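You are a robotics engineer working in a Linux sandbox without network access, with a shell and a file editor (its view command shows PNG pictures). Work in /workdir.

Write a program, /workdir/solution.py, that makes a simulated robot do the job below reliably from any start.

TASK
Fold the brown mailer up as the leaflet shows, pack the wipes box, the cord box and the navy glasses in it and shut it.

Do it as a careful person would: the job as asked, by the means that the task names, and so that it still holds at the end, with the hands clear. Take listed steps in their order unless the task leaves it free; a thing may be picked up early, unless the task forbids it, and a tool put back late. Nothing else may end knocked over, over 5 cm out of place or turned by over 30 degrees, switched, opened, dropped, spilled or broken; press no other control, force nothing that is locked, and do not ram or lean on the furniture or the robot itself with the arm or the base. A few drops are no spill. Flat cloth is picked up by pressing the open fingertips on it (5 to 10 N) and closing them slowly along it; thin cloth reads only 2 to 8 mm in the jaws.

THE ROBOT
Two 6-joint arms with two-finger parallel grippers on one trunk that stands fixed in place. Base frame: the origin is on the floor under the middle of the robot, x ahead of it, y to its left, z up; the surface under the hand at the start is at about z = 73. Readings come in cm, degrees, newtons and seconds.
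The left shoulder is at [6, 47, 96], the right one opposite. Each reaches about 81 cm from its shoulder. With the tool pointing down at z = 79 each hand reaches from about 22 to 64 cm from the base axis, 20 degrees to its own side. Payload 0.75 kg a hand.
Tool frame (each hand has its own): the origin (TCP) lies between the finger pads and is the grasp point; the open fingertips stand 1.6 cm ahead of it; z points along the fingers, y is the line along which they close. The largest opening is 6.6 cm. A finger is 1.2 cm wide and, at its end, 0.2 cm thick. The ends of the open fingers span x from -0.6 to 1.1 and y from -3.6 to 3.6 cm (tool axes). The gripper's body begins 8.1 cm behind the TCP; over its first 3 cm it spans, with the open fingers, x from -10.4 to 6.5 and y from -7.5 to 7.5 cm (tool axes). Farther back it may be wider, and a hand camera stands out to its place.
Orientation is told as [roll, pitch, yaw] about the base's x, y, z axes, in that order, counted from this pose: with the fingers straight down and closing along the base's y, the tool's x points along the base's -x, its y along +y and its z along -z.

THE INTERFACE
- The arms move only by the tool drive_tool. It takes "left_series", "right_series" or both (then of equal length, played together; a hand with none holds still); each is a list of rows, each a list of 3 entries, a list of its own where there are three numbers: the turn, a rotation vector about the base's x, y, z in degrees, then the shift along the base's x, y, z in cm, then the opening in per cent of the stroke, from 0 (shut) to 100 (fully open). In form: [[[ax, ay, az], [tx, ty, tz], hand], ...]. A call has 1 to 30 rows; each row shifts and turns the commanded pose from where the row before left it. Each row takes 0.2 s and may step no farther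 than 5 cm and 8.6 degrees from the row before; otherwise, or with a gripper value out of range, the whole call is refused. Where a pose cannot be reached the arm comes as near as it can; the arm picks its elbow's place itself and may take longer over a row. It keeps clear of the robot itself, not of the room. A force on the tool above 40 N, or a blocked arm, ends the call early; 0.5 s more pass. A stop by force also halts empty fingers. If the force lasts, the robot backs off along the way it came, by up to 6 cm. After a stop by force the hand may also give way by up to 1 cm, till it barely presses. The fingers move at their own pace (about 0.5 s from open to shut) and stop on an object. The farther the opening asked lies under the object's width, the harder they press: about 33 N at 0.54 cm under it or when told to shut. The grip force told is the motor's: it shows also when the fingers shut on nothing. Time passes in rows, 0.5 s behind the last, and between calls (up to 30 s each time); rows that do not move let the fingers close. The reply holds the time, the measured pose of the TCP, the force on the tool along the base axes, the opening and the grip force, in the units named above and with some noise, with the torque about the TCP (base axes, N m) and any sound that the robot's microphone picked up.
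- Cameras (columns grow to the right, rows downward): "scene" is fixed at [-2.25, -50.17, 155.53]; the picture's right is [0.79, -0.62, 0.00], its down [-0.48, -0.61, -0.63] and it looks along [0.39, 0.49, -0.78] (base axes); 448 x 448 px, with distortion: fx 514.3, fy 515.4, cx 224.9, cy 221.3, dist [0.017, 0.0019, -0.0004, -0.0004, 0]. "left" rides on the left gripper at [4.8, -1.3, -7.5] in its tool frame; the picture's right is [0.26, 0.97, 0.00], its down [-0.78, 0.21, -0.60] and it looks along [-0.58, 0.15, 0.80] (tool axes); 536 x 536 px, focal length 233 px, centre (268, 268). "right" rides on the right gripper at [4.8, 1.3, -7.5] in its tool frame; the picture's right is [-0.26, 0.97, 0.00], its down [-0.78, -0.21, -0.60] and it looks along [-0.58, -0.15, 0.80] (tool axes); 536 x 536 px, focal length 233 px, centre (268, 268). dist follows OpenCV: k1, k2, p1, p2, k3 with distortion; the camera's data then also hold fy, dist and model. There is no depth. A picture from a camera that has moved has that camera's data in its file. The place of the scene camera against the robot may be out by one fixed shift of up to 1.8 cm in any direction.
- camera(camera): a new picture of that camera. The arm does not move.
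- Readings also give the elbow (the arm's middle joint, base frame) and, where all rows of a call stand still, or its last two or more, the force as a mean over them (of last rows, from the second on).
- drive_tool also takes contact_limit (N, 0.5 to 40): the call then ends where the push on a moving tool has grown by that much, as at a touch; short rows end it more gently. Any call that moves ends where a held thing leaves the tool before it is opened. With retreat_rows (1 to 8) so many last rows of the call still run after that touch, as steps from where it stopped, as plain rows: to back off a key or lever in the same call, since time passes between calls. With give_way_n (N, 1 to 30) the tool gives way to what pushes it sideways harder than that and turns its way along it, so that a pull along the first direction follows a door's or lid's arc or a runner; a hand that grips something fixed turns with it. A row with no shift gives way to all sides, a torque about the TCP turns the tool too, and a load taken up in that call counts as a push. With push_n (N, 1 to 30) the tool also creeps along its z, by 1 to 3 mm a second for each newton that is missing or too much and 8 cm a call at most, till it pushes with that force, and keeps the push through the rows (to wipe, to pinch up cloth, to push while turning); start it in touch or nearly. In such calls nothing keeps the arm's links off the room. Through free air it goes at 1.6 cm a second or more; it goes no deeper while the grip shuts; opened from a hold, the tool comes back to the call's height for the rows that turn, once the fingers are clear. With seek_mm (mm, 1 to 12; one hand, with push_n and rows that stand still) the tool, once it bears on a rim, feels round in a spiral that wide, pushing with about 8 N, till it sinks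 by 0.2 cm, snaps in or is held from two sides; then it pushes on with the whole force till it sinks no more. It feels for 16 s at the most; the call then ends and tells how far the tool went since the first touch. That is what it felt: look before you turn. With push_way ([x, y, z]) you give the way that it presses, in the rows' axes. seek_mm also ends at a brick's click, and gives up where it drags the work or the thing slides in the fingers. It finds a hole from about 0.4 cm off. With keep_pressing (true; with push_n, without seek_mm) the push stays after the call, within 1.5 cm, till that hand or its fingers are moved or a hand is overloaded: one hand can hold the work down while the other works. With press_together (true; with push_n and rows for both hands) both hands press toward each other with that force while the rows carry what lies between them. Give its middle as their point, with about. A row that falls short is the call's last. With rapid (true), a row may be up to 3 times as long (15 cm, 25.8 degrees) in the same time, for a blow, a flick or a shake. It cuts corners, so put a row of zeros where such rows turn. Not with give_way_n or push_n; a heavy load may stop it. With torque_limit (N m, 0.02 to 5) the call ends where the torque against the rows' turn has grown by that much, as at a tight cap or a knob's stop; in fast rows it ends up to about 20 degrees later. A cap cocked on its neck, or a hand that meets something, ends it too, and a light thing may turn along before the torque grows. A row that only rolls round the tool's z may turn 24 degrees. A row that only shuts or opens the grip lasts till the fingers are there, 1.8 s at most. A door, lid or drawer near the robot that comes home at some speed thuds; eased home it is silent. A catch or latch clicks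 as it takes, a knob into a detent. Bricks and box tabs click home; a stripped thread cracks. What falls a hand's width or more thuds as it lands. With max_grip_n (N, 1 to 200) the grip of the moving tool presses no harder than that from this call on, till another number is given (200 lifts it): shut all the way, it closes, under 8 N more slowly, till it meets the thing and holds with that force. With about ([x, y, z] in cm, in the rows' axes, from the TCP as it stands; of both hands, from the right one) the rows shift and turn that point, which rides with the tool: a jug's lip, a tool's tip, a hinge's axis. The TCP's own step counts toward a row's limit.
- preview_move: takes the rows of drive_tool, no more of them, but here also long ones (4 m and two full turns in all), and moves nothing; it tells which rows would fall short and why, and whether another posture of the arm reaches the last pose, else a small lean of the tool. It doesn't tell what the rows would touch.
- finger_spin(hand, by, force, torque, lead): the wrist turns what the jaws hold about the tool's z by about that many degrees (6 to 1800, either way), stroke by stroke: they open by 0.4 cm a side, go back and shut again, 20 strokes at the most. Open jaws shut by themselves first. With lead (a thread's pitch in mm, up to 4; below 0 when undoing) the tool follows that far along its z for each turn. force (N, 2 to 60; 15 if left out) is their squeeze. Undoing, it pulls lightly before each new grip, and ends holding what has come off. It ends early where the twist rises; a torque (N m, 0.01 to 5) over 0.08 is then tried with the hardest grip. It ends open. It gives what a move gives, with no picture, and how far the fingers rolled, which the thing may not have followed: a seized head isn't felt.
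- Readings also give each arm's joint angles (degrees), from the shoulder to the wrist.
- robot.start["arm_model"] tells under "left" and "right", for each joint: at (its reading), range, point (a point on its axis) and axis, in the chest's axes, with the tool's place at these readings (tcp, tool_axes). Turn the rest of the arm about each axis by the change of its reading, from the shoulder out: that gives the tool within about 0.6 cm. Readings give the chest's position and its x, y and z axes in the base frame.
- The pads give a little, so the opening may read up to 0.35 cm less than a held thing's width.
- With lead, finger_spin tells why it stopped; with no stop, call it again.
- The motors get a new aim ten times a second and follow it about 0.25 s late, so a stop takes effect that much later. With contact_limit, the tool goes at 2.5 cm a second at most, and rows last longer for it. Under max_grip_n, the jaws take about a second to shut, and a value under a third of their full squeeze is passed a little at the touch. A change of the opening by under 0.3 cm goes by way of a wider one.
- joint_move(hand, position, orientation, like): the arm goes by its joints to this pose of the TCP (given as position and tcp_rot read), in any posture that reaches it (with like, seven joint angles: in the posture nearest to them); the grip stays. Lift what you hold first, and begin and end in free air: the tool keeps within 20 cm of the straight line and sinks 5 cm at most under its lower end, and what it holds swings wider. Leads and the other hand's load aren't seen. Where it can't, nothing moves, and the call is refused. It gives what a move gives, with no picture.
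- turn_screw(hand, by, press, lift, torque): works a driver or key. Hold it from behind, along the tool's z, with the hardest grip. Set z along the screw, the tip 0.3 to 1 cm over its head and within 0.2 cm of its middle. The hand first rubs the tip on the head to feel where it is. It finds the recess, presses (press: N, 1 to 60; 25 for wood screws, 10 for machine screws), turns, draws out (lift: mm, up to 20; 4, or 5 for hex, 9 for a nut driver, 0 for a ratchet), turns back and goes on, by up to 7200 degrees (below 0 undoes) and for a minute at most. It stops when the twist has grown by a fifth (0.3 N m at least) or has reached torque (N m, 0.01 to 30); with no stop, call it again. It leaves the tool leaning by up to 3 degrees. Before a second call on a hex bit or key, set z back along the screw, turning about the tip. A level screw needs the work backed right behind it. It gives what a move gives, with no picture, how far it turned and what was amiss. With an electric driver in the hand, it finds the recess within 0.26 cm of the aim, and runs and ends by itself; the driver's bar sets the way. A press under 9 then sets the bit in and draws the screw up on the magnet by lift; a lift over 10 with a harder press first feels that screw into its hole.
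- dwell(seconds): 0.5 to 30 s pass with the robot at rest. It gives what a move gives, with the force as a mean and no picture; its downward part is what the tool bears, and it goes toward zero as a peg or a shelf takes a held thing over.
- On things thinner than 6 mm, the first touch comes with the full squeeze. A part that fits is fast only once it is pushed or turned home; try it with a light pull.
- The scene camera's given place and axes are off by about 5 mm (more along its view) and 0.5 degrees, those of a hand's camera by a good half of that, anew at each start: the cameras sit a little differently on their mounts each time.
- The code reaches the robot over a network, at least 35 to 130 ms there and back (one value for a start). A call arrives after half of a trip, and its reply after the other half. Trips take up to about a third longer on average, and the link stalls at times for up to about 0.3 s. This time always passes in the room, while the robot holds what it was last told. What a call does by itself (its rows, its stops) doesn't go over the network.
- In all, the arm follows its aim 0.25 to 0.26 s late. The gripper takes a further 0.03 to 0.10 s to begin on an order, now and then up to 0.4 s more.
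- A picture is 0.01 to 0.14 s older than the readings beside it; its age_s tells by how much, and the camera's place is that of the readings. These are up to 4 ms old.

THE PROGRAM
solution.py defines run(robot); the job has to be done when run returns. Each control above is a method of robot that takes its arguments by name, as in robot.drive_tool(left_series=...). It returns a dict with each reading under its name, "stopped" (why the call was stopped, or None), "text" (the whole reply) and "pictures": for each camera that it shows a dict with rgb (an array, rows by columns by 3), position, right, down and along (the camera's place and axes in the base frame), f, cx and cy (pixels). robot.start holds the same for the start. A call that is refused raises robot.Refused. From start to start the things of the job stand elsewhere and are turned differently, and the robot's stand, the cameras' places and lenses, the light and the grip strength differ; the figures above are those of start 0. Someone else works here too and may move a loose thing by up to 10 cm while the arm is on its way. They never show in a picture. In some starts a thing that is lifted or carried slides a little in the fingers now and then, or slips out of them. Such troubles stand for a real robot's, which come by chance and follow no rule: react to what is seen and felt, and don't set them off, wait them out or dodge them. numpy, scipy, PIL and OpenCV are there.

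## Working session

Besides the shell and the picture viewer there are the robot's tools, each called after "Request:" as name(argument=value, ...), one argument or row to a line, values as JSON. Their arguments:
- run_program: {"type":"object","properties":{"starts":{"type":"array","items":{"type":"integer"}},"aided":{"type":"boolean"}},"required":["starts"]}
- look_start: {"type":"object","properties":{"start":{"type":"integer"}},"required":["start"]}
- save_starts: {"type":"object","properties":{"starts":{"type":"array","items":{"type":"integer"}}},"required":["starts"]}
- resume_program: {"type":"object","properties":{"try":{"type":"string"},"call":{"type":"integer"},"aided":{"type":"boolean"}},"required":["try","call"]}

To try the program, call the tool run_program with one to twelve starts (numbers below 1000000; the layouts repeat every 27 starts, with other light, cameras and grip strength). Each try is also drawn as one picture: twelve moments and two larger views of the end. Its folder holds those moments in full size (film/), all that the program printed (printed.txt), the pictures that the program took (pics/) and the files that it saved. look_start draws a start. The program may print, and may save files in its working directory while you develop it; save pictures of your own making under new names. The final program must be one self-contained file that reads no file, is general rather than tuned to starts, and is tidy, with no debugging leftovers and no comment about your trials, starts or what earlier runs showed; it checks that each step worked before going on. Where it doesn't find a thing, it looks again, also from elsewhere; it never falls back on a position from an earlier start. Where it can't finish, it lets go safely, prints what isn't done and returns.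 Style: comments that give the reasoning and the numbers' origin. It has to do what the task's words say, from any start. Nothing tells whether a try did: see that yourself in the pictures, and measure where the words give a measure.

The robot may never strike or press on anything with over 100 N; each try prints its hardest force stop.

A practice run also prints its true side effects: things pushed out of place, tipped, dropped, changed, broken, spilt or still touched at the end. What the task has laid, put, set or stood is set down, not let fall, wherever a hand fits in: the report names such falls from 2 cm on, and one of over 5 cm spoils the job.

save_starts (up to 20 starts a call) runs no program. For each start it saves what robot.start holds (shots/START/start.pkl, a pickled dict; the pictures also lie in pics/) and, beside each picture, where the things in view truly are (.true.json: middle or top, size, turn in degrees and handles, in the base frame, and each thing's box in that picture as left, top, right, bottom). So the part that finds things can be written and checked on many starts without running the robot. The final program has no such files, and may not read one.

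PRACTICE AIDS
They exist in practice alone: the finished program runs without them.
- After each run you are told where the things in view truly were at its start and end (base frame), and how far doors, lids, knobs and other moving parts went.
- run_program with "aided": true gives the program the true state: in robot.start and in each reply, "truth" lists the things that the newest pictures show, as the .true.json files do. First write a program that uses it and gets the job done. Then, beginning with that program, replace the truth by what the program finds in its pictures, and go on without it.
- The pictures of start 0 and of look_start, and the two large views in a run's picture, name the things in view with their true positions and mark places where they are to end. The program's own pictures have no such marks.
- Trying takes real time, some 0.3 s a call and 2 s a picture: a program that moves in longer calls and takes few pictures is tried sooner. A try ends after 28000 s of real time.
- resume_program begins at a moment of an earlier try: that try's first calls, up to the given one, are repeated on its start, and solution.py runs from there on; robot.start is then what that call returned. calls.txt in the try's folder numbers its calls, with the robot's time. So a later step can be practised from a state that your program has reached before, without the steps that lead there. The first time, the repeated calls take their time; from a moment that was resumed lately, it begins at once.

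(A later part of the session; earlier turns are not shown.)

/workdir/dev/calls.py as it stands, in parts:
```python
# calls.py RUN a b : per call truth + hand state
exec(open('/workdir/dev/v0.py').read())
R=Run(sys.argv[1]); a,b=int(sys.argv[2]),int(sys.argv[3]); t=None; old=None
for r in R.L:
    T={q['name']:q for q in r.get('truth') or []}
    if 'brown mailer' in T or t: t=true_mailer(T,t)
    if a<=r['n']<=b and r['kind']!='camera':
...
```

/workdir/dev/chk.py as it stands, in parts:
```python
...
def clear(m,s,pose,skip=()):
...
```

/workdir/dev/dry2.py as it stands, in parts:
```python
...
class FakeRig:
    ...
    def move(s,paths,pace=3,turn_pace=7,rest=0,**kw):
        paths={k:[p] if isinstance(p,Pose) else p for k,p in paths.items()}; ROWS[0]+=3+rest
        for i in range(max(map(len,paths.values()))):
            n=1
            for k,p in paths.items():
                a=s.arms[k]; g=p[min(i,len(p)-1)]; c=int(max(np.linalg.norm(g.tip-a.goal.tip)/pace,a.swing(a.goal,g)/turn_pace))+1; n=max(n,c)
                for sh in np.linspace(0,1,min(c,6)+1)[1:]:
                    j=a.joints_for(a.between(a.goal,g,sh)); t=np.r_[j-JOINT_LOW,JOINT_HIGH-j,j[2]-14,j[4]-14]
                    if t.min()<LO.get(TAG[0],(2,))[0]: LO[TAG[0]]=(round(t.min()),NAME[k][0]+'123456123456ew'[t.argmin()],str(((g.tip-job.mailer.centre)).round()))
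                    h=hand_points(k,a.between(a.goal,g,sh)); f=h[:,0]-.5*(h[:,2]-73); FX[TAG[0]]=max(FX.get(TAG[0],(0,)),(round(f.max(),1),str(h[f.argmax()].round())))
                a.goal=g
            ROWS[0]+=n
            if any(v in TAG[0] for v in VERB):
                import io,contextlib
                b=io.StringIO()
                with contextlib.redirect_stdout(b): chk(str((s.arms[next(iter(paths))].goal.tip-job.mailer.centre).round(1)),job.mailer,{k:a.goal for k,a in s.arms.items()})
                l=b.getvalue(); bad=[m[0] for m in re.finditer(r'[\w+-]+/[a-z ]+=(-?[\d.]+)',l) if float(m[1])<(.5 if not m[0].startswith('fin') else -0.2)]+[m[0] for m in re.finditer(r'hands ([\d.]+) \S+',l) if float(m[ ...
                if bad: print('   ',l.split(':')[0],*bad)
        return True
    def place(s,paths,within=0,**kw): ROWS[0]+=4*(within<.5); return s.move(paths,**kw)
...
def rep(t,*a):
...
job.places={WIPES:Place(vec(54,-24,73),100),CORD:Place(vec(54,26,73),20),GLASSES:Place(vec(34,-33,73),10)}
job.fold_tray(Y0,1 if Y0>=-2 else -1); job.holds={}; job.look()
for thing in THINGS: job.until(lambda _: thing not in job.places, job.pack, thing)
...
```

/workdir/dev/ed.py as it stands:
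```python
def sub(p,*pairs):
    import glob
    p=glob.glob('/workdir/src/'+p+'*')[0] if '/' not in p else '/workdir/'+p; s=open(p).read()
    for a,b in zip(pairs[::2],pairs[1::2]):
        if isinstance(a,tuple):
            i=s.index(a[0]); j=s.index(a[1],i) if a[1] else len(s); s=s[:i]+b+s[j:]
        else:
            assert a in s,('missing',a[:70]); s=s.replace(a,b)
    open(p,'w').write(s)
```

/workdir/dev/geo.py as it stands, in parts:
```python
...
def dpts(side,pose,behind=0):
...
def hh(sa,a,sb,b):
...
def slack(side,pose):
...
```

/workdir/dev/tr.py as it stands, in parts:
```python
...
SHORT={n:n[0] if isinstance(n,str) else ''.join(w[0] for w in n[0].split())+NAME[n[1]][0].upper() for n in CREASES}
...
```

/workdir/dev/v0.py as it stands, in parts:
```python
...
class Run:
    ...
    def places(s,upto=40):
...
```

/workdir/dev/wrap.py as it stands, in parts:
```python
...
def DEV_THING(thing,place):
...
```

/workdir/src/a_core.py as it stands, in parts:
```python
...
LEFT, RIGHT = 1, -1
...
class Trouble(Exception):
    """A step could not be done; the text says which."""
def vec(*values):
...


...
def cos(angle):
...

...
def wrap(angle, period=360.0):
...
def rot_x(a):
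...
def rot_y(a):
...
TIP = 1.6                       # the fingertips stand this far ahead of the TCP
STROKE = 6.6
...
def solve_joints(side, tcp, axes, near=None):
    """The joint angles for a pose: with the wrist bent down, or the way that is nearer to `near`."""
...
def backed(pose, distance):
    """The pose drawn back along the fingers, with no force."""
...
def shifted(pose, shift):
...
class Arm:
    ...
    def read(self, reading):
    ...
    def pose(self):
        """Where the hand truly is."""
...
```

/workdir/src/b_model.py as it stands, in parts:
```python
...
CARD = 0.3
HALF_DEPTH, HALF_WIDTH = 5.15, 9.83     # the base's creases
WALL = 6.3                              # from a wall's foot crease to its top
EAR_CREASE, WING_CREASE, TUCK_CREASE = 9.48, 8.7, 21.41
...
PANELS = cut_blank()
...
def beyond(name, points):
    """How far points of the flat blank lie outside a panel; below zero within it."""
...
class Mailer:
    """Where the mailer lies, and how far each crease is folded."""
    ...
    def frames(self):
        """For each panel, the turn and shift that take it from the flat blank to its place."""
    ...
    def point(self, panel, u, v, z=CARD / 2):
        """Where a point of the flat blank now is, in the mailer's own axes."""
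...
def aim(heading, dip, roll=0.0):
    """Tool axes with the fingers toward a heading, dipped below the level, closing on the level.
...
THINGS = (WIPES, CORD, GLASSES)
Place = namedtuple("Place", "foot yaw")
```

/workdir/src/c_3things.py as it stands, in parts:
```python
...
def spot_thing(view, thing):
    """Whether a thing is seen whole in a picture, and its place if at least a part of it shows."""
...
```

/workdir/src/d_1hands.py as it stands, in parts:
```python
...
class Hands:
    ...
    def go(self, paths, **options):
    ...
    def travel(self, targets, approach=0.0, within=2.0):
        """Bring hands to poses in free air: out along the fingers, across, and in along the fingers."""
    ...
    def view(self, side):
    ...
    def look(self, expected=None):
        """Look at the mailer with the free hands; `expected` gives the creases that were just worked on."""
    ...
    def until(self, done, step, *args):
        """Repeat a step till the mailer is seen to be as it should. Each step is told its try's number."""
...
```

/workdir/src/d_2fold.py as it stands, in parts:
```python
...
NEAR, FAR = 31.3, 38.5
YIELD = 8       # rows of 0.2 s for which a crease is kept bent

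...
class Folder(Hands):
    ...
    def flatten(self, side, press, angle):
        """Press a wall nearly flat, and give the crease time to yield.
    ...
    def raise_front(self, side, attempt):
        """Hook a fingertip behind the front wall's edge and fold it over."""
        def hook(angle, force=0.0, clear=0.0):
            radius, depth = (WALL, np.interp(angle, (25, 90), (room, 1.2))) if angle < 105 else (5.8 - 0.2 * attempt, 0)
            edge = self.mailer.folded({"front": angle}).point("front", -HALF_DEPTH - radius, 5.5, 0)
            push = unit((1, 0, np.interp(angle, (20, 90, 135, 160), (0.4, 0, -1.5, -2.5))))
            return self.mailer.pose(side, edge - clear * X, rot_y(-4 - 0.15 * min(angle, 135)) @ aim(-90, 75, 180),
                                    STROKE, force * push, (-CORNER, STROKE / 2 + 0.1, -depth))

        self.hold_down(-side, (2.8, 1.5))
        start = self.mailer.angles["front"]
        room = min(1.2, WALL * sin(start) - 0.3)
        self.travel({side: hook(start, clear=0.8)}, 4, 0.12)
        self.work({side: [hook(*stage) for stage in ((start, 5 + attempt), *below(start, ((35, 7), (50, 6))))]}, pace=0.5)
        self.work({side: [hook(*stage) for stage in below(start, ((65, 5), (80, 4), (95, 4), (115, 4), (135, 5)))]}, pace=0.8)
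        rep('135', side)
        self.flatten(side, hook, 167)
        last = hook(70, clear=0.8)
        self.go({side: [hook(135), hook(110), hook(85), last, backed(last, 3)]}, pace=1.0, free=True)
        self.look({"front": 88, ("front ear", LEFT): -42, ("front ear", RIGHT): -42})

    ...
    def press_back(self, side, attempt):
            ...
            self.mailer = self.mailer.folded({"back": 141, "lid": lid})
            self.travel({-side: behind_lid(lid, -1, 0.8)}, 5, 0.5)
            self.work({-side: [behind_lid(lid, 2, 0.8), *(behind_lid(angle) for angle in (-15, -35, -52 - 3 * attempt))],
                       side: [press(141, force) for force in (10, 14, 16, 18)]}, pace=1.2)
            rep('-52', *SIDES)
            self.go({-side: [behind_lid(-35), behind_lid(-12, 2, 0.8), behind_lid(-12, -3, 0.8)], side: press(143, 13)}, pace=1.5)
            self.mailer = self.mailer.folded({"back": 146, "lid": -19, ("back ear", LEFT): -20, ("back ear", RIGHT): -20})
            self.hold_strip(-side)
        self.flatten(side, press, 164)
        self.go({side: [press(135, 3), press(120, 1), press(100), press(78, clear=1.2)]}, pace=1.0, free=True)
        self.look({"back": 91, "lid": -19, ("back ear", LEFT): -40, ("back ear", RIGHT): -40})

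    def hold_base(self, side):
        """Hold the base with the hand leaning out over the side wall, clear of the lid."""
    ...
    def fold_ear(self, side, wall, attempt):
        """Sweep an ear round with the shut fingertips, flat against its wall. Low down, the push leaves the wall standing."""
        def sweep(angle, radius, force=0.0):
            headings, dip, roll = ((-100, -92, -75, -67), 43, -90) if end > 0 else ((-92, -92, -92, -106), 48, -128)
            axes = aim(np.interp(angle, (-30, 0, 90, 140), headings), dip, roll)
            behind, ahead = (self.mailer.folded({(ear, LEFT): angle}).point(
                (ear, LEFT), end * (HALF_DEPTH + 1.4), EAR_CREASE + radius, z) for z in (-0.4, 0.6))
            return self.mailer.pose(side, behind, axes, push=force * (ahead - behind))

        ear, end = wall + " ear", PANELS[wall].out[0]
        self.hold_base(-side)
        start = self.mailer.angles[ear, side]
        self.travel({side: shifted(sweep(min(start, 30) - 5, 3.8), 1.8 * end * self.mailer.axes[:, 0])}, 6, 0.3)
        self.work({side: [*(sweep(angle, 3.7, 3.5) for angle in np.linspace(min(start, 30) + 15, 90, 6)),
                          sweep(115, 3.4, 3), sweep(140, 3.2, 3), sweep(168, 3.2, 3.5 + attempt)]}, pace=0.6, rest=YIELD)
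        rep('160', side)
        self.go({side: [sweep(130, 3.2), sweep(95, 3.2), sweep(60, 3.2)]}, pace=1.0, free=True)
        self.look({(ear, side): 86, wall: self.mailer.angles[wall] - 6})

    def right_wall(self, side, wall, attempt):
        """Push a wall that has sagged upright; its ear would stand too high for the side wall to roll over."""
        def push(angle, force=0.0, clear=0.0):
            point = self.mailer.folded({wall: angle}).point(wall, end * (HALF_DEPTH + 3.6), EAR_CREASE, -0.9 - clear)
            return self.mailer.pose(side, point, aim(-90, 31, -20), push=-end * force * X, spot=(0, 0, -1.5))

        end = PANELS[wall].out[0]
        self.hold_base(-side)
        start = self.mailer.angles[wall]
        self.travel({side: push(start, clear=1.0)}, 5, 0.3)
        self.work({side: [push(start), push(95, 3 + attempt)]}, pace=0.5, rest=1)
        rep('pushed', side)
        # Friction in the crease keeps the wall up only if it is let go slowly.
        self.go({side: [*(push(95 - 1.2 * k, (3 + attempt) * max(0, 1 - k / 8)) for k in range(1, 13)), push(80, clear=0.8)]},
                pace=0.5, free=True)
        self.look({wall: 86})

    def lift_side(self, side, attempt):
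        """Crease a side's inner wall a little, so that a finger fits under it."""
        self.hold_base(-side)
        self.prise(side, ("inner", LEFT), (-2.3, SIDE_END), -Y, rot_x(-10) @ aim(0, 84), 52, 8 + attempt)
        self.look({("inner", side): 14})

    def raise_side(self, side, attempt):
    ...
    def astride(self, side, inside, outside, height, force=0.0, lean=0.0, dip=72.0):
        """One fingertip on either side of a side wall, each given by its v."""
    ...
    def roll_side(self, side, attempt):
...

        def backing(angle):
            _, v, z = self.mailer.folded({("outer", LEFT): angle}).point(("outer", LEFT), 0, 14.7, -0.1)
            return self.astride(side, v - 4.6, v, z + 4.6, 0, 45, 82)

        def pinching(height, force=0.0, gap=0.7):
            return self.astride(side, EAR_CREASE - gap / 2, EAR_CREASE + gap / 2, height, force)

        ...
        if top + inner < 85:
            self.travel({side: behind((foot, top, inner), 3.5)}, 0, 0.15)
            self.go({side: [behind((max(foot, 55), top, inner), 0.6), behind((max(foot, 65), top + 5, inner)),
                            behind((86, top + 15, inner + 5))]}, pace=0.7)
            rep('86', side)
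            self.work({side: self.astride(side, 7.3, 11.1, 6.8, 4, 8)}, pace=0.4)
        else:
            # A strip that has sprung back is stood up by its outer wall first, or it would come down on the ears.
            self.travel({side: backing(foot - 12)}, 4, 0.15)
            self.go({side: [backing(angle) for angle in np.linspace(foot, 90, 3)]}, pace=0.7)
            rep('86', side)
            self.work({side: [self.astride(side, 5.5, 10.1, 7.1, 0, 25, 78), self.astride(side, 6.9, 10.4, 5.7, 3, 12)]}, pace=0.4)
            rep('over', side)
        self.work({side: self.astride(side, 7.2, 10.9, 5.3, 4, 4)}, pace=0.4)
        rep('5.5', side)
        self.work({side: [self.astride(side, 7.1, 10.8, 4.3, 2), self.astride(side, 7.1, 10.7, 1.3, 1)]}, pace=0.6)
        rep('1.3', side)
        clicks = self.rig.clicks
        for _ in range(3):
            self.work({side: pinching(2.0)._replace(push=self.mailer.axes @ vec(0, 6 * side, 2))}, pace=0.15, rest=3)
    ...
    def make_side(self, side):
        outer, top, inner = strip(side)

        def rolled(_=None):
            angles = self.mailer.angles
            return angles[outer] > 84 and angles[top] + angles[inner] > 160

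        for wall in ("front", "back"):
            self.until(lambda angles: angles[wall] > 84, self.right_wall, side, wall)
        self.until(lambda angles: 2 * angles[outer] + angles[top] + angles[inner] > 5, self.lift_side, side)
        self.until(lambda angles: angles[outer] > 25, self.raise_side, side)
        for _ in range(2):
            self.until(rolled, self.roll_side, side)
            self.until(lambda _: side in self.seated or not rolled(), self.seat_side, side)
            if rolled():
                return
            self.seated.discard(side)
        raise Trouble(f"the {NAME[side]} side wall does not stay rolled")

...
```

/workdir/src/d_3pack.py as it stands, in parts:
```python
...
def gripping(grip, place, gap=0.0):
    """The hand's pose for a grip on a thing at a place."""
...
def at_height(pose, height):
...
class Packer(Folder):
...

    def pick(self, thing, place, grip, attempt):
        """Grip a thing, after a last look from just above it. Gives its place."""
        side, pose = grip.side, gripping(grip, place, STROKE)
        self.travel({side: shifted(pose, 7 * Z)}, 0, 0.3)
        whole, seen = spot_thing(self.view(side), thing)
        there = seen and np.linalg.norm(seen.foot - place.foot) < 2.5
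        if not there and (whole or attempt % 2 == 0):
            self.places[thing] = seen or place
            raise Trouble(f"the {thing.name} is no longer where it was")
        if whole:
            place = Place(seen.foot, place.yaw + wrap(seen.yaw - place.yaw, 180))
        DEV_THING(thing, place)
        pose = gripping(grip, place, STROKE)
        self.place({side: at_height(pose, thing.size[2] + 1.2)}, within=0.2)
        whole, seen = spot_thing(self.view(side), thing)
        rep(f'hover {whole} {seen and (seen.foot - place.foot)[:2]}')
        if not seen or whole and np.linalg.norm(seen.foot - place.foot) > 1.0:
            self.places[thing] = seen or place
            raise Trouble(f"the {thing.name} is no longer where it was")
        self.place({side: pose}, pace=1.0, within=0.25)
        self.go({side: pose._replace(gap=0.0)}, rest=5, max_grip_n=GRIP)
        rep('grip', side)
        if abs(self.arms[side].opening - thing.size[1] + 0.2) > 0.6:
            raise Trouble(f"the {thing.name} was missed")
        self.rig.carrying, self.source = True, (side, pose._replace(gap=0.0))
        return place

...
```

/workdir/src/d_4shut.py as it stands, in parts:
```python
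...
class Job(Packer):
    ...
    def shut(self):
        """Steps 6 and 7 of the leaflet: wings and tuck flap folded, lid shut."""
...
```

```bash
cd /workdir
cat > dev/s23.py <<'E'
exec(open('/workdir/dev/geo.py').read())
def near(m,Q,skip):
    o={}
    for n,(A,O) in m.frames.items():
        if n in skip: continue
        G=(Q-O)@A; o[SHORT.get(n,'base')]=np.hypot(np.maximum(beyond(n,G),0),G[:,2]-.15).min()-.15
    return o
ear=('back ear',1)
def ev(a,r,du,h,d,ro):
    out={}
    for b,y in((79,-7),(93,7)) if a<100 else ((76,-7),(86,7)):
        m=Mailer(38.5,y,0,{'back':b,'lid':-17,'front':85,('front ear',1):-42,ear:a})
        P=shifted(m.pose(1,m.point(ear,6.65,9.48+r,-.4),aim(h,d,ro)),du*X)
        c=near(m,dpts(1,P,2.5),[ear]); c['sl']=slack(1,P)/5+.5; c['hh']=hh(1,P,-1,m.pose(-1,(-.3,3.2,.3),rot_x(-22)@aim(0,78,180)))
        Q=dpts(1,P); c['tab']=dpts(1,P,2.5)[:,2].min()-73.3; A,O=m.frames[ear]; F=(Q-O)@A; k=(beyond(ear,F)<0)&(F[:,2]<3)
        if k.any(): c['ear']=2.5-3*F[k,2].max()
        for n,x in c.items(): out[n]=min(out.get(n,9),x)
    return out
if __name__=='__main__':
  for a,r,du,h0 in((-47,3.8,1.8,-100),(-25,3.7,0,-99),(0,3.7,0,-92),(45,3.7,0,-84),(90,3.7,0,-75),(140,3.2,0,-67),(168,3.2,0,-67)):
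    R=[]
    for h,d,ro in itertools.product((h0-10,h0,h0+10),(34,38,43,50),(-130,-115,-100,-90,-75,-60,-45)):
        o=ev(a,r,du,h,d,ro); n=min(o,key=o.get); R.append((float(round(o[n],1)),h,d,ro,n))
    R.sort(reverse=True); print(a,*R[:5],'now',[x for x in R if x[1:4]==(h0,43,-90)])
E
python3 dev/s23.py | tr -d "',"
cat > dev/s24.py <<'E'
__name__='x'; exec(open('/workdir/dev/s23.py').read())
for wall,end in(('back',1),('front',-1)):
  R=[]
  for z,dep,h,d,ro in itertools.product((3.0,3.6,4.2,4.8,5.4),(1.0,1.4),(-90,),(15,20,25,31),(-45,-20,0,20,45)):
    out={}
    for w,y in((75,-7),(90,7)):
        m=Mailer(38.5,y,0,{'back':80,'lid':-17,'front':80,('front ear',1):92,ear:92,wall:w})
        P=m.pose(1,m.point(wall,end*(5.15+z),9.48,-.9),aim(h,d,ro),spot=(0,0,-dep)); Q=dpts(1,P,1)
        c=near(m,Q,[wall,(wall+' ear',1)]); c['sl']=slack(1,P)/5+.5; c['tab']=Q[:,2].min()-73.3
        for n,x in c.items(): out[n]=min(out.get(n,9),x)
    n=min(out,key=out.get); R.append((float(round(out[n],1)),z,dep,d,ro,n))
  R.sort(reverse=True); print(wall,*R[:9],[x for x in R if x[1:5]==(3.6,1.4,31,-20)])
E
python3 dev/s24.py | tr -d "',"
```

```text
-47 (1.1 -110 43 -115 wL) (1.1 -110 43 -130 wL) (0.8 -100 43 -115 wL) (0.7 -100 38 -45 tab) (0.7 -110 43 -45 wL) now [(0.1 -100 43 -90 wL)]
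-25 (-0.0 -109 38 -115 ear) (-0.1 -109 38 -45 ear) (-0.1 -109 34 -45 ear) (-0.2 -109 34 -130 tab) (-0.4 -109 34 -115 tab) now [(-2.3 -99 43 -90 ear)]
0 (1.2 -102 38 -45 tab) (0.7 -102 43 -45 ear) (0.7 -102 38 -115 tab) (0.6 -102 38 -130 ear) (0.5 -102 43 -60 ear) now [(-1.7 -92 43 -90 ear)]
45 (1.8 -84 43 -75 oL) (1.8 -94 43 -75 oL) (1.7 -74 50 -60 ear) (1.7 -74 43 -115 oL) (1.6 -74 43 -45 oL) now [(0.9 -84 43 -90 wL)]
90 (1.9 -75 43 -90 oL) (1.7 -75 43 -75 oL) (1.6 -85 43 -90 wL) (1.5 -75 50 -90 sl) (1.3 -75 43 -100 wL) now [(1.9 -75 43 -90 oL)]
140 (1.3 -67 38 -90 f) (1.3 -77 38 -90 b) (1.1 -57 38 -100 iL) (1.1 -67 38 -100 iL) (1.0 -67 38 -75 iL) now [(0.9 -67 43 -90 sl)]
168 (0.8 -57 38 -90 b) (0.7 -57 38 -100 b) (0.6 -57 38 -115 b) (0.5 -57 34 -90 f) (0.5 -67 34 -90 b) now [(0.3 -67 43 -90 b)]
back (0.3 4.2 1.0 20 -20 wL) (0.3 3.6 1.4 25 -20 wL) (0.3 3.6 1.0 25 0 tab) (0.3 3.6 1.0 25 -20 wL) (0.2 4.2 1.4 20 -20 wL) (0.2 4.2 1.0 25 0 wL) (0.2 3.6 1.4 25 0 tab) (0.2 3.0 1.4 31 0 wL) (0.2 3.0 1.0 31 0 wL) [(-0.1 3.6 1.4 31 -20 wL)]
front (3.6 5.4 1.0 31 -20 tab) (3.4 5.4 1.4 31 -20 tab) (3.0 5.4 1.0 31 0 sl) (3.0 4.8 1.0 31 -20 tab) (2.9 5.4 1.4 31 0 tab) (2.8 5.4 1.0 31 45 tab) (2.8 5.4 1.0 31 -45 iL) (2.8 4.8 1.4 31 -20 tab) (2.6 5.4 1.4 31 45 tab) [(1.6 3.6 1.4 31 -20 tab)]
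```

```bash
cd /workdir && for s in 9 13; do ./r 73_$s "== roll_side.* 1 t" 9 175 | grep -v -E 'held thing|held:|stopped in row' | awk '!s[$1]++'; done; python3 dev/calls.py 73_9 352 360 | cut -c1-150; python3 - <<'E'
__name__='x'; exec(open('/workdir/dev/s23.py').read())
for a,r,du in((-47,3.8,1.8),(-47,3.8,1.0),(-25,3.7,0),(0,3.7,0),(22,3.7,0),(45,3.7,0),(70,3.7,0),(90,3.7,0),(140,3.2,0),(168,3.2,0)):
    h,d,ro=(np.interp(a,(-45,0,45,90,140),x) for x in((-110,-104,-84,-75,-64),(41,39,42,42,39),(-118,-118,-110,-92,-90)))
    print(a,{n:float(round(x,1)) for n,x in ev(a,r,du,h,d,ro).items() if x<1.3})
E
```

```text
351 == roll_side(1,) 1 t733 |
357 86: l p[-1.6 7.8 7.3] e[0.4 0. 0. ] F[-2 2 1] g6.37 | oL=89
361 over: l p[-1.1 8.7 5.2] e[-0. 0.1 -0.1] F[-1 2 1] g3.58 | M(41.4,0.4,-19.0) f=93 feL=95 oL=51 feR=89
362 5.5: l p[-1. 9.3 4.9] e[-0.1 0.3 -0.3] F[-1 2 0] g3.7 |
363 1.3: l p[-0.2 8.9 1.2] e[-0.2 0. -0.1] F[-4 4 3] g3.5 |
364 pinched: l p[0.4 10.7 1.7] e[0.5 1.2 -0.3] F[1 -2 -1] g0.7 |
365 slid: l p[-0.1 10.4 0. ] e[-0.3 1. -0.6] F[-7 9 15] g0.59 |
366 eased: l p[0.2 9.9 0.3] e[-0.1 0.4 -0.4] F[-1 0 -2] g2.18 |
368 pinched: l p[-0.1 10.5 1.7] e[0. 1.1 -0.3] F[1 -3 -2] g0.77 |
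306 == roll_side(-1,) 1 t672 |
311 86: r p[-1.8 -8. 7.3] e[0.2 -0.2 -0. ] F[-2 -3 1] g6.61 | oR=85
315 over: r p[-1. -8. 6.] e[0. 0.6 0.7] F[-3 -1 8] g3.67 | M(41.1,-0.0,22.1) f=81 feL=90 feR=95 oR=56 tR=32 iR=58
316 5.5: r p[-1. -8.1 6.3] e[-0. 1. 1.1] F[-3 -2 12] g3.71 |
317 !! halted t721 l p[0.9 4.1 0.4] e[0. 0. 0.] F[-2 4 8] g0.0 r p[0.3 -7.5 6.5] e[0. 0. 0.] F[-1 -1 1] g3.85 | f=93
318 1.3: r p[0.3 -7.4 6.5] e[-0. 0.1 -0. ] F[1 -1 1] g3.57 | M(40.9,0.1,23.3) feL=88 oR=53
352 t746 l[-0.3 16.2 14.6] F[0 0 1] r[-0.1 -3.3 0.4] F[-1 0 20] M(38.4,1.6,3.9) f=91 b=80 l=-19 beL=87 feL=89 oL=53 tL=42 iL=67 beR=89 feR=95 tilt0
353 t752 l[-1.9 14.8 9.4] F[1 1 1] r[-0.1 -3.3 0.4] F[-1 2 20] M(38.4,1.6,4.1) tilt0
354 t755 l[-1.6 11.4 5.4] F[-1 1 1] r[-0.1 -3.3 0.4] F[-1 2 20] M(38.4,1.6,4.1) tilt0
355 t756 l[-1.6 11.2 5.2] F[-1 0 2] r[-0.1 -3.3 0.4] F[-1 -1 20] M(38.4,1.6,4.1) tilt0
356 t757 l[-1.6 11.5 5.2] F[1 -1 -2] r[-0.1 -3.3 0.4] F[-1 0 20] M(38.4,1.6,4.1) tilt0
357 t759 l[-1.6 7.7 7.3] F[-2 2 1] r[-0.1 -3.3 0.4] F[-1 1 20] M(38.4,1.6,4.1) beL=89 oL=89 tilt0
358 t765 l[-2.8 6.4 7.7] F[-5 -3 10] r[-0.1 -3.2 0.4] F[0 2 18] M(38.6,1.4,3.0) f=93 feL=95 oL=52 tilt0
359 t771 l[-7.6 7.3 5.7] F[-2 2 -2] r[-0.3 -3.4 0.4] F[3 -1 17] M(41.3,0.4,-18.1) feR=89 tilt0
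360 t778 l[-7.6 7.5 5.3] F[-3 3 1] r[-0.3 -3.4 0.4] F[3 -1 20] M(41.4,0.4,-19.0) tilt0
-47 {'tab': 0.9}
-47 {'wL': 0.9, 'tab': 0.9}
-25 {'wL': 0.2, 'tab': 0.9, 'ear': -1.1}
0 {'wL': 1.1, 'tab': 1.0, 'ear': 1.2}
22 {'wL': 1.2}
45 {'wL': 1.3}
70 {'wL': 0.9}
90 {}
140 {'f': 1.0}
168 {'f': 1.3, 'b': 0.5, 'l': 0.7, 'feL': 1.2, 'wL': 0.7, 'sl': 1.3}
```

```bash
cd /workdir && python3 - <<'E'
exec(open('/workdir/dev/geo.py').read())
for y in (-7,0,7):
  m=Mailer(38.5,y,0)
  for v,z,lean,dip in((11.5,5.2,45,82),(7.7,7.3,45,82),(11.5,5.2,45,100),(7.7,7.3,45,100),(11.5,5,35,90),(7.7,7,35,90),(7.7,6,25,78),(9,1,0,72)):
    P=m.pose(1,(-1.6,v,z),rot_x(-lean)@aim(0,dip,180)); print(y,v,lean,dip,solve_joints(1,P.tip-P.axes[:,2]*TIP,P.axes)[3:].round(),end=' | ')
  print()
E
```

```text
-7 11.5 45 82 [-100.   24. -136.] | -7 7.7 45 82 [ -87.   21. -152.] | -7 11.5 45 100 [ -69.   45. -162.] | -7 7.7 45 100 [ -64.   45. -171.] | -7 11.5 35 90 [ -55.   30. -179.] | -7 7.7 35 90 [-46.  32. 168.] | -7 7.7 25 78 [-10.  24. 130.] | -7 9 0 72 [ 21.  49. 105.] | 
0 11.5 45 82 [-103.   30. -125.] | 0 7.7 45 82 [ -96.   26. -137.] | 0 11.5 45 100 [ -69.   47. -152.] | 0 7.7 45 100 [ -67.   47. -160.] | 0 11.5 35 90 [ -62.   31. -164.] | 0 7.7 35 90 [ -55.   32. -176.] | 0 7.7 25 78 [-21.  18. 147.] | 0 9 0 72 [ 25.  38. 104.] | 
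7 11.5 45 82 [ -99.   35. -118.] | 7 7.7 45 82 [ -96.   32. -128.] | 7 11.5 45 100 [ -67.   51. -144.] | 7 7.7 45 100 [ -66.   50. -152.] | 7 11.5 35 90 [ -65.   34. -152.] | 7 7.7 35 90 [ -60.   34. -163.] | 7 7.7 25 78 [-39.  16. 171.] | 7 9 0 72 [ 29.  30. 103.] | 
```

```bash
cd /workdir && python3 - <<'E'
exec(open('dev/ed.py').read())
sub('d_2',
("            headings, dip, roll = ((-100","            behind, ahead"),
'''            rows = (((-112, -108, -84, -75, -64), (39, 37, 42, 42, 39), (-120, -120, -110, -92, -90)) if end > 0 else
                    ((-92, -92, -92, -92, -106), [48] * 5, [-128] * 5))
            axes = aim(*(np.interp(angle, (-45, -10, 45, 90, 140), row) for row in rows))
''',
"end * (HALF_DEPTH + 1.4)","end * (HALF_DEPTH + 1.6)",
"3.8), 1.8 * end * self.mailer.axes[:, 0])","3.8), 1.4 * end * self.mailer.axes[:, 0])",
"sweep(168, 3.2, 3.5 + attempt)]}, pace=0.6, rest=YIELD)","sweep(164, 3.2, 2.5 + attempt)]}, pace=0.6, rest=YIELD)",
"{(ear, side): 86,","{(ear, side): 90,",
'''{"front": 88, ("front ear", LEFT)''','''{"front": 92, ("front ear", LEFT)''',
"self.flatten(side, hook, 167)","self.flatten(side, hook, 163)",
"self.flatten(side, press, 164)","self.flatten(side, press, 162)",
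("    def right_wall(","    def lift_side"),'''    def right_wall(self, side, wall, attempt):
        """Take a wall by its ear and set it upright; the friction in its crease keeps it there."""
        def on_ear(angle, gap):
            lean = rot_y(end * (90 - angle))
            return self.mailer.pose(side, end * HALF_DEPTH * X + lean @ vec(-2.9 * end, EAR_CREASE - 0.1, 3.2),
                                    lean @ aim(0, 81 - 7 * end, 180), gap)

        end, arm = PANELS[wall].out[0], self.arms[side]
        self.hold_base(-side)
        start = self.mailer.angles[wall]
        self.travel({side: on_ear(start, 3.0)}, 6, 0.2)
        self.go({side: arm.pose()._replace(gap=0.0)}, rest=2, max_grip_n=200)
        rep('gripped', side)
        # The turn is counted from where the fingers have closed.
        off = arm.pose().tip - on_ear(start, 0.0).tip
        goal = shifted(on_ear(UPRIGHT, 0.0), off)
        self.place({side: goal}, within=0.08, pace=0.2, turn_pace=2)
        rep('pushed', side)
        self.go({side: arm.goal._replace(gap=2.5)}, rest=2)
        self.go({side: backed(arm.goal, 5)}, free=True)
        self.look({wall: UPRIGHT})

''',
"YIELD = 8 ","""# A side wall rolls over only if front and back wall stand at 85 to 91 degrees: if they lean out, their
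# ears are too high; if they lean in, there is no room between them.
UPRIGHT = 88.5
YIELD = 8 """,
"            self.until(lambda angles: angles[wall] > 84, self.right_wall, side, wall)\n",
"            self.until(lambda _: self.seated or abs(self.mailer.angles[wall] - UPRIGHT) < 2.6, self.right_wall, side, wall)\n",
("        def backing(angle):","        def pinching"),'''        def backing(angle, height):
            v = HALF_WIDTH + WALL * cos(angle) + CARD
            return self.astride(side, v - 5.3, v, height, 0, 17, 82)

''',
'''            self.travel({side: backing(foot - 12)}, 4, 0.15)
            self.go({side: [backing(angle) for angle in np.linspace(foot, 90, 3)]}, pace=0.7)
''','''            self.travel({side: backing(foot - 8, 9.5)}, 3, 0.15)
            self.go({side: [backing(foot - 8, 6.8), backing(68, 7.0), backing(90, 7.0)]}, pace=0.6)
''',
"[self.astride(side, 5.5, 10.1, 7.1, 0, 25, 78), self.astride(side, 6.9, 10.4, 5.7, 3, 12)]","self.astride(side, 6.9, 10.4, 5.7, 3, 12)",
)
E
sed -i 's/^job.fold_tray/if "retry" in VERB:\n    job.mailer=Mailer(38.5,Y0,0,{"front":88,"back":88,"lid":-18,**{(w+" ear",s):90 for w in("front","back") for s in SIDES},**dict(zip(strip(1),(52,41,68)))}); job.seated=set(); TAG[0]="retry"; job.roll_side(1,1); job.mailer=job.mailer.folded({"front":75,"back":77,**dict.fromkeys(strip(1),0)}); print("walls"); job.right_wall(1,"front",0); job.right_wall(1,"back",0); print(LO); sys.exit()\njob.fold_tray/; s/^                a.goal=g$/                if pace<1.1 and a.swing(a.goal,g)>60: print("SWING",TAG[0],round(a.swing(a.goal,g)))\n                a.goal=g/' dev/dry2.py
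python3 dev/dry2.py 7 retry | grep -v '^--' | awk '!s[$0]++' | sed -n '/walls/,$p;/SWING/p' | cut -c1-150;  for y in 0 -7; do python3 dev/dry2.py $y retry | grep -E 'SWING|^\{'; done; for y in 7 -1; do python3 dev/dry2.py $y | grep -E 'SWING|route|Error'; done; ./r 73_20 hover 3;  grep -h hover runs/073*/rep.txt
```

```text
walls
    [-3.2 9.4 3.8] fin-1/front ear=-1.3
    [-2.3 9.4 3.3] fin-1/front ear=-1.3 hands 1.8 rail/rail
    [-2.3 9.4 3.3] hands 1.8 rail/rail
    [3. 9.4 3.8] fin-1/back ear=-1.0
    [2.3 9.4 3.3] fin-1/back ear=-1.0 hands 1.6 rail/rail
    [2.3 9.4 3.3] hands 1.6 rail/rail
{}
{}
{'retry': (0, 'rw', '[-0. -3.  0.]')}
44 hover True [0. 0.]: |
46 grip: r p[-11.6 -22.2 1.1] e[0.3 0.3 0.2] F[0 0 0] g4.5 |
48 set: r p[-15.3 -29.1 1. ] e[-0.1 -0.1 0.1] F[-1 0 6] g4.5 |
44 hover True [0. 0.]: |
44 hover True [-0.2 0.2]: |
60 hover False [-0.2 0. ]: |
43 hover False [0. -0.2]: |
```

```bash
cd /workdir && python3 - <<'E'
exec(open('dev/ed.py').read())
sub('d_3',
("    def pick(","        self.place({side: pose}, pace=1.0"),'''    def pick(self, thing, place, grip, attempt):
        """Grip a thing, with two last looks on the way down. Gives its place."""
        side = grip.side
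        self.travel({side: shifted(gripping(grip, place, STROKE), 7 * Z)}, 0, 0.3)
        for last in (False, True):
            whole, seen = spot_thing(self.view(side), thing)
            rep(f'hover {whole} {seen and (seen.foot - place.foot)[:2]}')
            there = seen and np.linalg.norm(seen.foot - place.foot) < 2.5
            if not there and (whole or attempt % 2 == 0):
                self.places[thing] = seen or place
                raise Trouble(f"the {thing.name} is no longer where it was")
            if whole and (not last or np.linalg.norm(seen.foot - place.foot) > 0.5):
                place = Place(seen.foot, place.yaw + wrap(seen.yaw - place.yaw, 180))
            DEV_THING(thing, place)
            pose = gripping(grip, place, STROKE)
            self.place({side: at_height(pose, thing.size[2] + 1.2)}, within=0.2)
''')
E
cat > dev/e53.py <<'E'
def main(job,resumed):
    job.rig.clicks=len(job.seated)
    for side in (LEFT,RIGHT):
        if side not in job.seated: job.make_side(side)
    job.holds.clear(); job.look()
    for thing in THINGS: job.until(lambda _: thing not in job.places, job.pack, thing)
    job.shut()
E
./mk e53 73_15 262
```

```text
(no output)
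```

Request:
resume_program(
  try="runs/073_start15",
  call=262,
  aided=true,
)

```text
start 15: the program ran to its end; ended at 1194 s after 305 calls; force stops 0; side effects: none; picture: runs/074_start15/film.png
truly, at the start (base frame, cm): brown mailer middle [30.5, -0.8, 73.1], turned -71.0 degrees; wipes box middle [46.9, -26.3, 73.8], turned -153.0 degrees; brown mailer inside top [30.9, -0.6, 73.3], turned -71.0 degrees; cord box middle [59.2, 26.7, 73.8], turned -87.0 degrees; navy glasses middle [29.9, -26.5, 74.3], turned -26.0 degrees; navy glasses right temple middle [29.8, -25.5, 73.8], turned to 87.6 degrees (shut 88.0, open 0.0); brown mailer right inner wall middle [36.8, -19.6, 73.1], turned to -0.0 degrees (shut 90.0, open 0.0); navy glasses left temple middle [30.7, -25.9, 73.2], turned to 85.0 degrees (shut 85.0, open 0.0); brown mailer right wall top middle [35.7, -16.4, 73.1], turned to -0.0 degrees (shut 90.0, open 0.0); brown mailer right outer wall middle [34.6, -13.1, 73.1], turned to -0.0 degrees (shut 90.0, open 0.0); brown mailer left outer wall middle [26.3, 11.6, 73.1], turned to -0.0 degrees (shut 90.0, open 0.0); brown mailer right front ear middle [26.5, -14.5, 73.1], turned to -0.0 degrees (shut 90.0, open 0.0); brown mailer left wall top middle [25.2, 14.9, 73.1], turned to -0.0 degrees (shut 90.0, open 0.0); brown mailer left front ear middle [19.0, 7.8, 73.1], turned to -0.0 degrees (shut 90.0, open 0.0); brown mailer left back ear middle [34.5, 13.0, 73.1], turned to 0.0 degrees (shut 90.0, open 0.0); brown mailer left inner wall middle [24.2, 18.1, 73.1], turned to -0.0 degrees (shut 90.0, open 0.0)
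truly, at the end (base frame, cm): brown mailer right wall top middle [39.5, -7.3, 79.4], turned to 92.9 degrees (shut 90.0, open 0.0); brown mailer left wall top middle [39.4, 11.7, 79.4], turned to 90.8 degrees (shut 90.0, open 0.0); brown mailer right outer wall middle [39.5, -7.7, 76.3], turned to 89.6 degrees (shut 90.0, open 0.0); brown mailer right lid wing middle [39.6, -6.0, 77.0], turned to 103.0 degrees (shut 90.0, open 0.0); brown mailer right inner wall middle [39.5, -6.9, 76.4], turned to 86.5 degrees (shut 90.0, open 0.0); brown mailer left outer wall middle [39.4, 12.1, 76.3], turned to 89.6 degrees (shut 90.0, open 0.0); brown mailer left lid wing middle [39.5, 10.6, 76.9], turned to 97.2 degrees (shut 90.0, open 0.0); brown mailer left inner wall middle [39.4, 11.3, 76.4], turned to 88.5 degrees (shut 90.0, open 0.0); brown mailer lid middle [39.4, 2.2, 79.2], turned to 91.4 degrees (shut 90.0, open 0.0); brown mailer tuck flap middle [34.5, 2.2, 76.2], turned to 88.1 degrees (shut 90.0, open 0.0); brown mailer front wall middle [34.1, 2.2, 76.3], turned to 87.0 degrees (shut 90.0, open 0.0); brown mailer back wall middle [44.5, 2.2, 76.3], turned to 91.2 degrees (shut 90.0, open 0.0); sun stick middle [26.3, -46.5, 74.2], turned -94.0 degrees; orange sunglasses middle [34.6, -49.9, 73.9], turned -87.0 degrees; blue tray middle [49.5, -50.0, 74.7], turned -90.0 degrees; leaflet middle [76.1, 2.4, 86.3], turned -93.0 degrees
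truly, parts that move: navy glasses right temple turns from 88 (shut) to 0 (open) degrees: 87.6 at the start, 87.5 to 87.7 on the way, 87.6 at the end; brown mailer right inner wall turns from 90 (shut) to 0 (open) degrees: -0 at the start, -0 to 109.7 on the way, 86.5 at the end; navy glasses left temple turns from 85 (shut) to 0 (open) degrees: 85 at the start, 84.7 to 85 on the way, 85 at the end; brown mailer right wall top turns from 90 (shut) to 0 (open) degrees: -0 at the start, -1.1 to 98.5 on the way, 92.9 at the end; brown mailer right outer wall turns from 90 (shut) to 0 (open) degrees: -0 at the start, -0.5 to 90.3 on the way, 89.6 at the end; brown mailer left outer wall turns from 90 (shut) to 0 (open) degrees: -0 at the start, -0.1 to 90.4 on the way, 89.6 at the end; brown mailer right front ear turns from 90 (shut) to 0 (open) degrees: -0 at the start, -78.9 to 172 on the way, 89.4 at the end; brown mailer left wall top turns from 90 (shut) to 0 (open) degrees: -0 at the start, -0.2 to 98.2 on the way, 90.8 at the end
END 1193s real 1111s;
```

```bash
cd /workdir; ./r 74_15 . 200 150 | grep -v -E 'held thing|held:|stopped in row|touch|let go|pinch:| up:' | sed 's/ fit0.[0-9]* err([^)]*)//; s/ p\[[^]]*\]//g' | grep -v 'look : |$' | cut -c1-110 | head -100
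```

```text
262 == right_wall(1, 'front') 0 t0 | M(38.7,1.9,0.6) f=76 b=75 l=-21 beL=92 feL=95 beR=92 feR=96
265 gripped: l e[-0. -0.1 0. ] F[-2 1 1] g0.17 | feL=90
266 pushed: l e[0. 0. 0.] F[-1 2 -1] g0.17 | f=87
273 == right_wall(1, 'back') 0 t564 |
276 gripped: l e[-0. 0.1 0. ] F[-2 4 2] g0.17 |
277 pushed: l e[0. 0. 0.] F[2 -1 0] g0.17 | b=89
284 == lift_side(1,) 0 t586 |
297 look : | tL=-0 iL=16
297 == raise_side(1,) 0 t615 |
302 65: l e[-0.1 -0.2 -0.4] F[0 -1 8] g6.5 | beL=89 oL=88 tL=98 iL=37
308 look : | oL=37 tL=42 iL=14
308 == roll_side(1,) 0 t644 |
312 86: l e[0.1 0.1 0.1] F[-2 3 1] g3.93 | oL=78 tL=65 iL=20
314 5.5: l e[-0.1 -0.2 0.4] F[-3 3 8] g3.7 | oL=82 tL=71 iL=49
315 1.3: l e[-0.1 -0.2 0.2] F[-2 0 0] g3.63 | oL=89 tL=98 iL=60
316 pinched: l e[0. 0. -0.2] F[2 -10 -6] g0.82 | M(38.7,2.1,0.8) tL=70 iL=110
  # 317 ['heard: click']
317 slid: l e[-0.2 0. 0.6] F[-6 7 24] g0.86 | tL=81 iL=99
318 eased: l e[0.1 -0.1 0.4] F[0 -1 0] g2.15 |
325 == seat_side(1,) 0 t679 |
327 top: l e[-0. 0. -0.1] F[-3 2 16] g0.0 | tL=91 iL=88
333 == lift_side(-1,) 0 t697 |
350 look : | tR=-0 iR=16
350 == raise_side(-1,) 0 t738 |
355 65: r e[-0.1 0.2 -0.3] F[0 1 10] g6.5 | feR=89 oR=88 tR=98 iR=37
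361 look feR+7: | oR=37 tR=41 iR=13
361 == roll_side(-1,) 0 t765 |
365 86: r e[0.1 -0. 0.1] F[-1 -2 0] g3.93 | oR=79 tR=64 iR=19
367 5.5: r e[-0.1 0.3 0.4] F[-4 -3 8] g3.7 | beR=89 feR=92 oR=82 tR=72 iR=48
368 1.3: r e[-0.2 0.4 0.2] F[-3 0 2] g3.63 | f=89 feR=89 oR=89 tR=98 iR=58
369 pinched: r e[-0. -0. -0.3] F[3 11 -6] g0.82 | M(38.8,1.9,0.6) tR=70 iR=110
  # 370 ['heard: click']
370 slid: r e[-0.2 -0. 0.7] F[-8 -9 24] g0.86 | tR=81 iR=100
371 eased: r e[0. -0. 0.3] F[0 0 0] g2.15 |
378 look tR+5 iR+6: |
378 == seat_side(-1,) 0 t800 |
381 top: r e[0. 0.2 -0.1] F[-1 1 12] g0.0 | tR=95 iR=85
387 look tR-5 iR+5: |
393 look tR-5 iR+5: |
393 == pack('wipes box',) 0 t832 |
  396 wipes box at [ 47.  -26.6] 28 err [-0.06 -0.15] 1
398 hover True [0.2 0.2]: |
  398 wipes box at [ 47.2 -26.4] 28 err [0.14 0.05] 1
400 hover True [0. 0.]: |
  400 wipes box at [ 47.2 -26.4] 28 err [0.14 0.05] 1
403 grip: r e[-0.1 -0. -0.2] F[-1 -1 1] g4.92 |
408 look tR-5 iR+5: |
412 set: r e[0.2 0.1 0.4] F[-1 -2 1] g4.92 |
421 look tR-5 iR+5: |
421 == pack('cord box',) 0 t880 |
  424 cord box at [59.4 26.6] 92 err [-0.11  0.08] -1
427 hover True [0. -0.6]: |
  427 cord box at [59.4 26. ] 90 err [-0.11 -0.52] -3
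429 hover False [0.6 0. ]: |
  429 cord box at [59.4 26. ] 90 err [-0.11 -0.52] -3
432 grip: l e[0.2 0. -0. ] F[-2 0 1] g4.46 |
436 look tR-5 iR+5: |
440 set: l e[-0.1 0.2 -0.2] F[-2 3 4] g4.46 |
450 look tR-5 iR+5: |
450 == pack('navy glasses',) 0 t932 |
  453 navy glasses at [ 30.  -26.6] 334 err [-0.06  0.  ] 0
455 hover True [0. 0.]: |
  455 navy glasses at [ 30.  -26.6] 334 err [-0.06  0.  ] 0
457 hover True [0. 0.]: |
  457 navy glasses at [ 30.  -26.6] 334 err [-0.06  0.  ] 0
460 grip: r e[0.4 0.2 0. ] F[-1 -1 0] g4.52 |
464 look tR-5 iR+5: |
468 set: r e[-0.2 -0. 0.3] F[0 0 0] g4.52 |
478 look tR-5 iR+5: |
478 == crease_tuck(-1,) 0 t979 |
484 tuck: r e[0.3 -0.1 0.3] F[-1 -3 3] g0.17 | M(38.9,1.8,-0.2) l=-20 t=116
495 look tR-5 iR+5: |
495 == fold_wing(1, False) 0 t1017 |
507 105: l e[0.3 0.4 -0. ] F[-3 3 1] g4.95 | wL=101
509 clip: l e[0.1 0.2 -0.1] F[-3 3 1] g0.63 | M(38.9,1.6,-0.2) wL=172
519 look tR-5 iR+5: |
519 == fold_wing(-1, True) 0 t1078 |
534 105: r e[0.6 -0.5 0.1] F[-3 -3 2] g4.95 | wR=105
536 clip: r e[0.1 0.1 0.2] F[-3 -3 1] g0.73 | M(39.2,1.8,0.1) l=-18 wR=172
539 58: r e[0. 0.2 0.3] F[1 1 4] g0.66 | b=91 l=54
548 look tR-5 iR+5: | M(39.8,2.2,-0.5) l=23 wR=103
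548 == shut_lid(-1,) 0 t1152 |
553 look tR-5 iR+5: |
556 112: r e[0.3 -0.1 -0.1] F[-6 -3 3] g6.04 | l=50 t=115
557 entered: r e[0.4 0.1 0.4] F[-2 0 5] g4.36 | l=71 t=113
558 76: r e[0.5 -0.3 -0.2] F[-1 -2 2] g5.97 | f=87 l=83 t=96
560 shut: r e[0.5 -0.2 0.5] F[-2 -4 17] g5.87 | l=92 t=88 tR=93 iR=86
567 look iL+9: | M(39.7,2.1,0.0)
567 END: |
```

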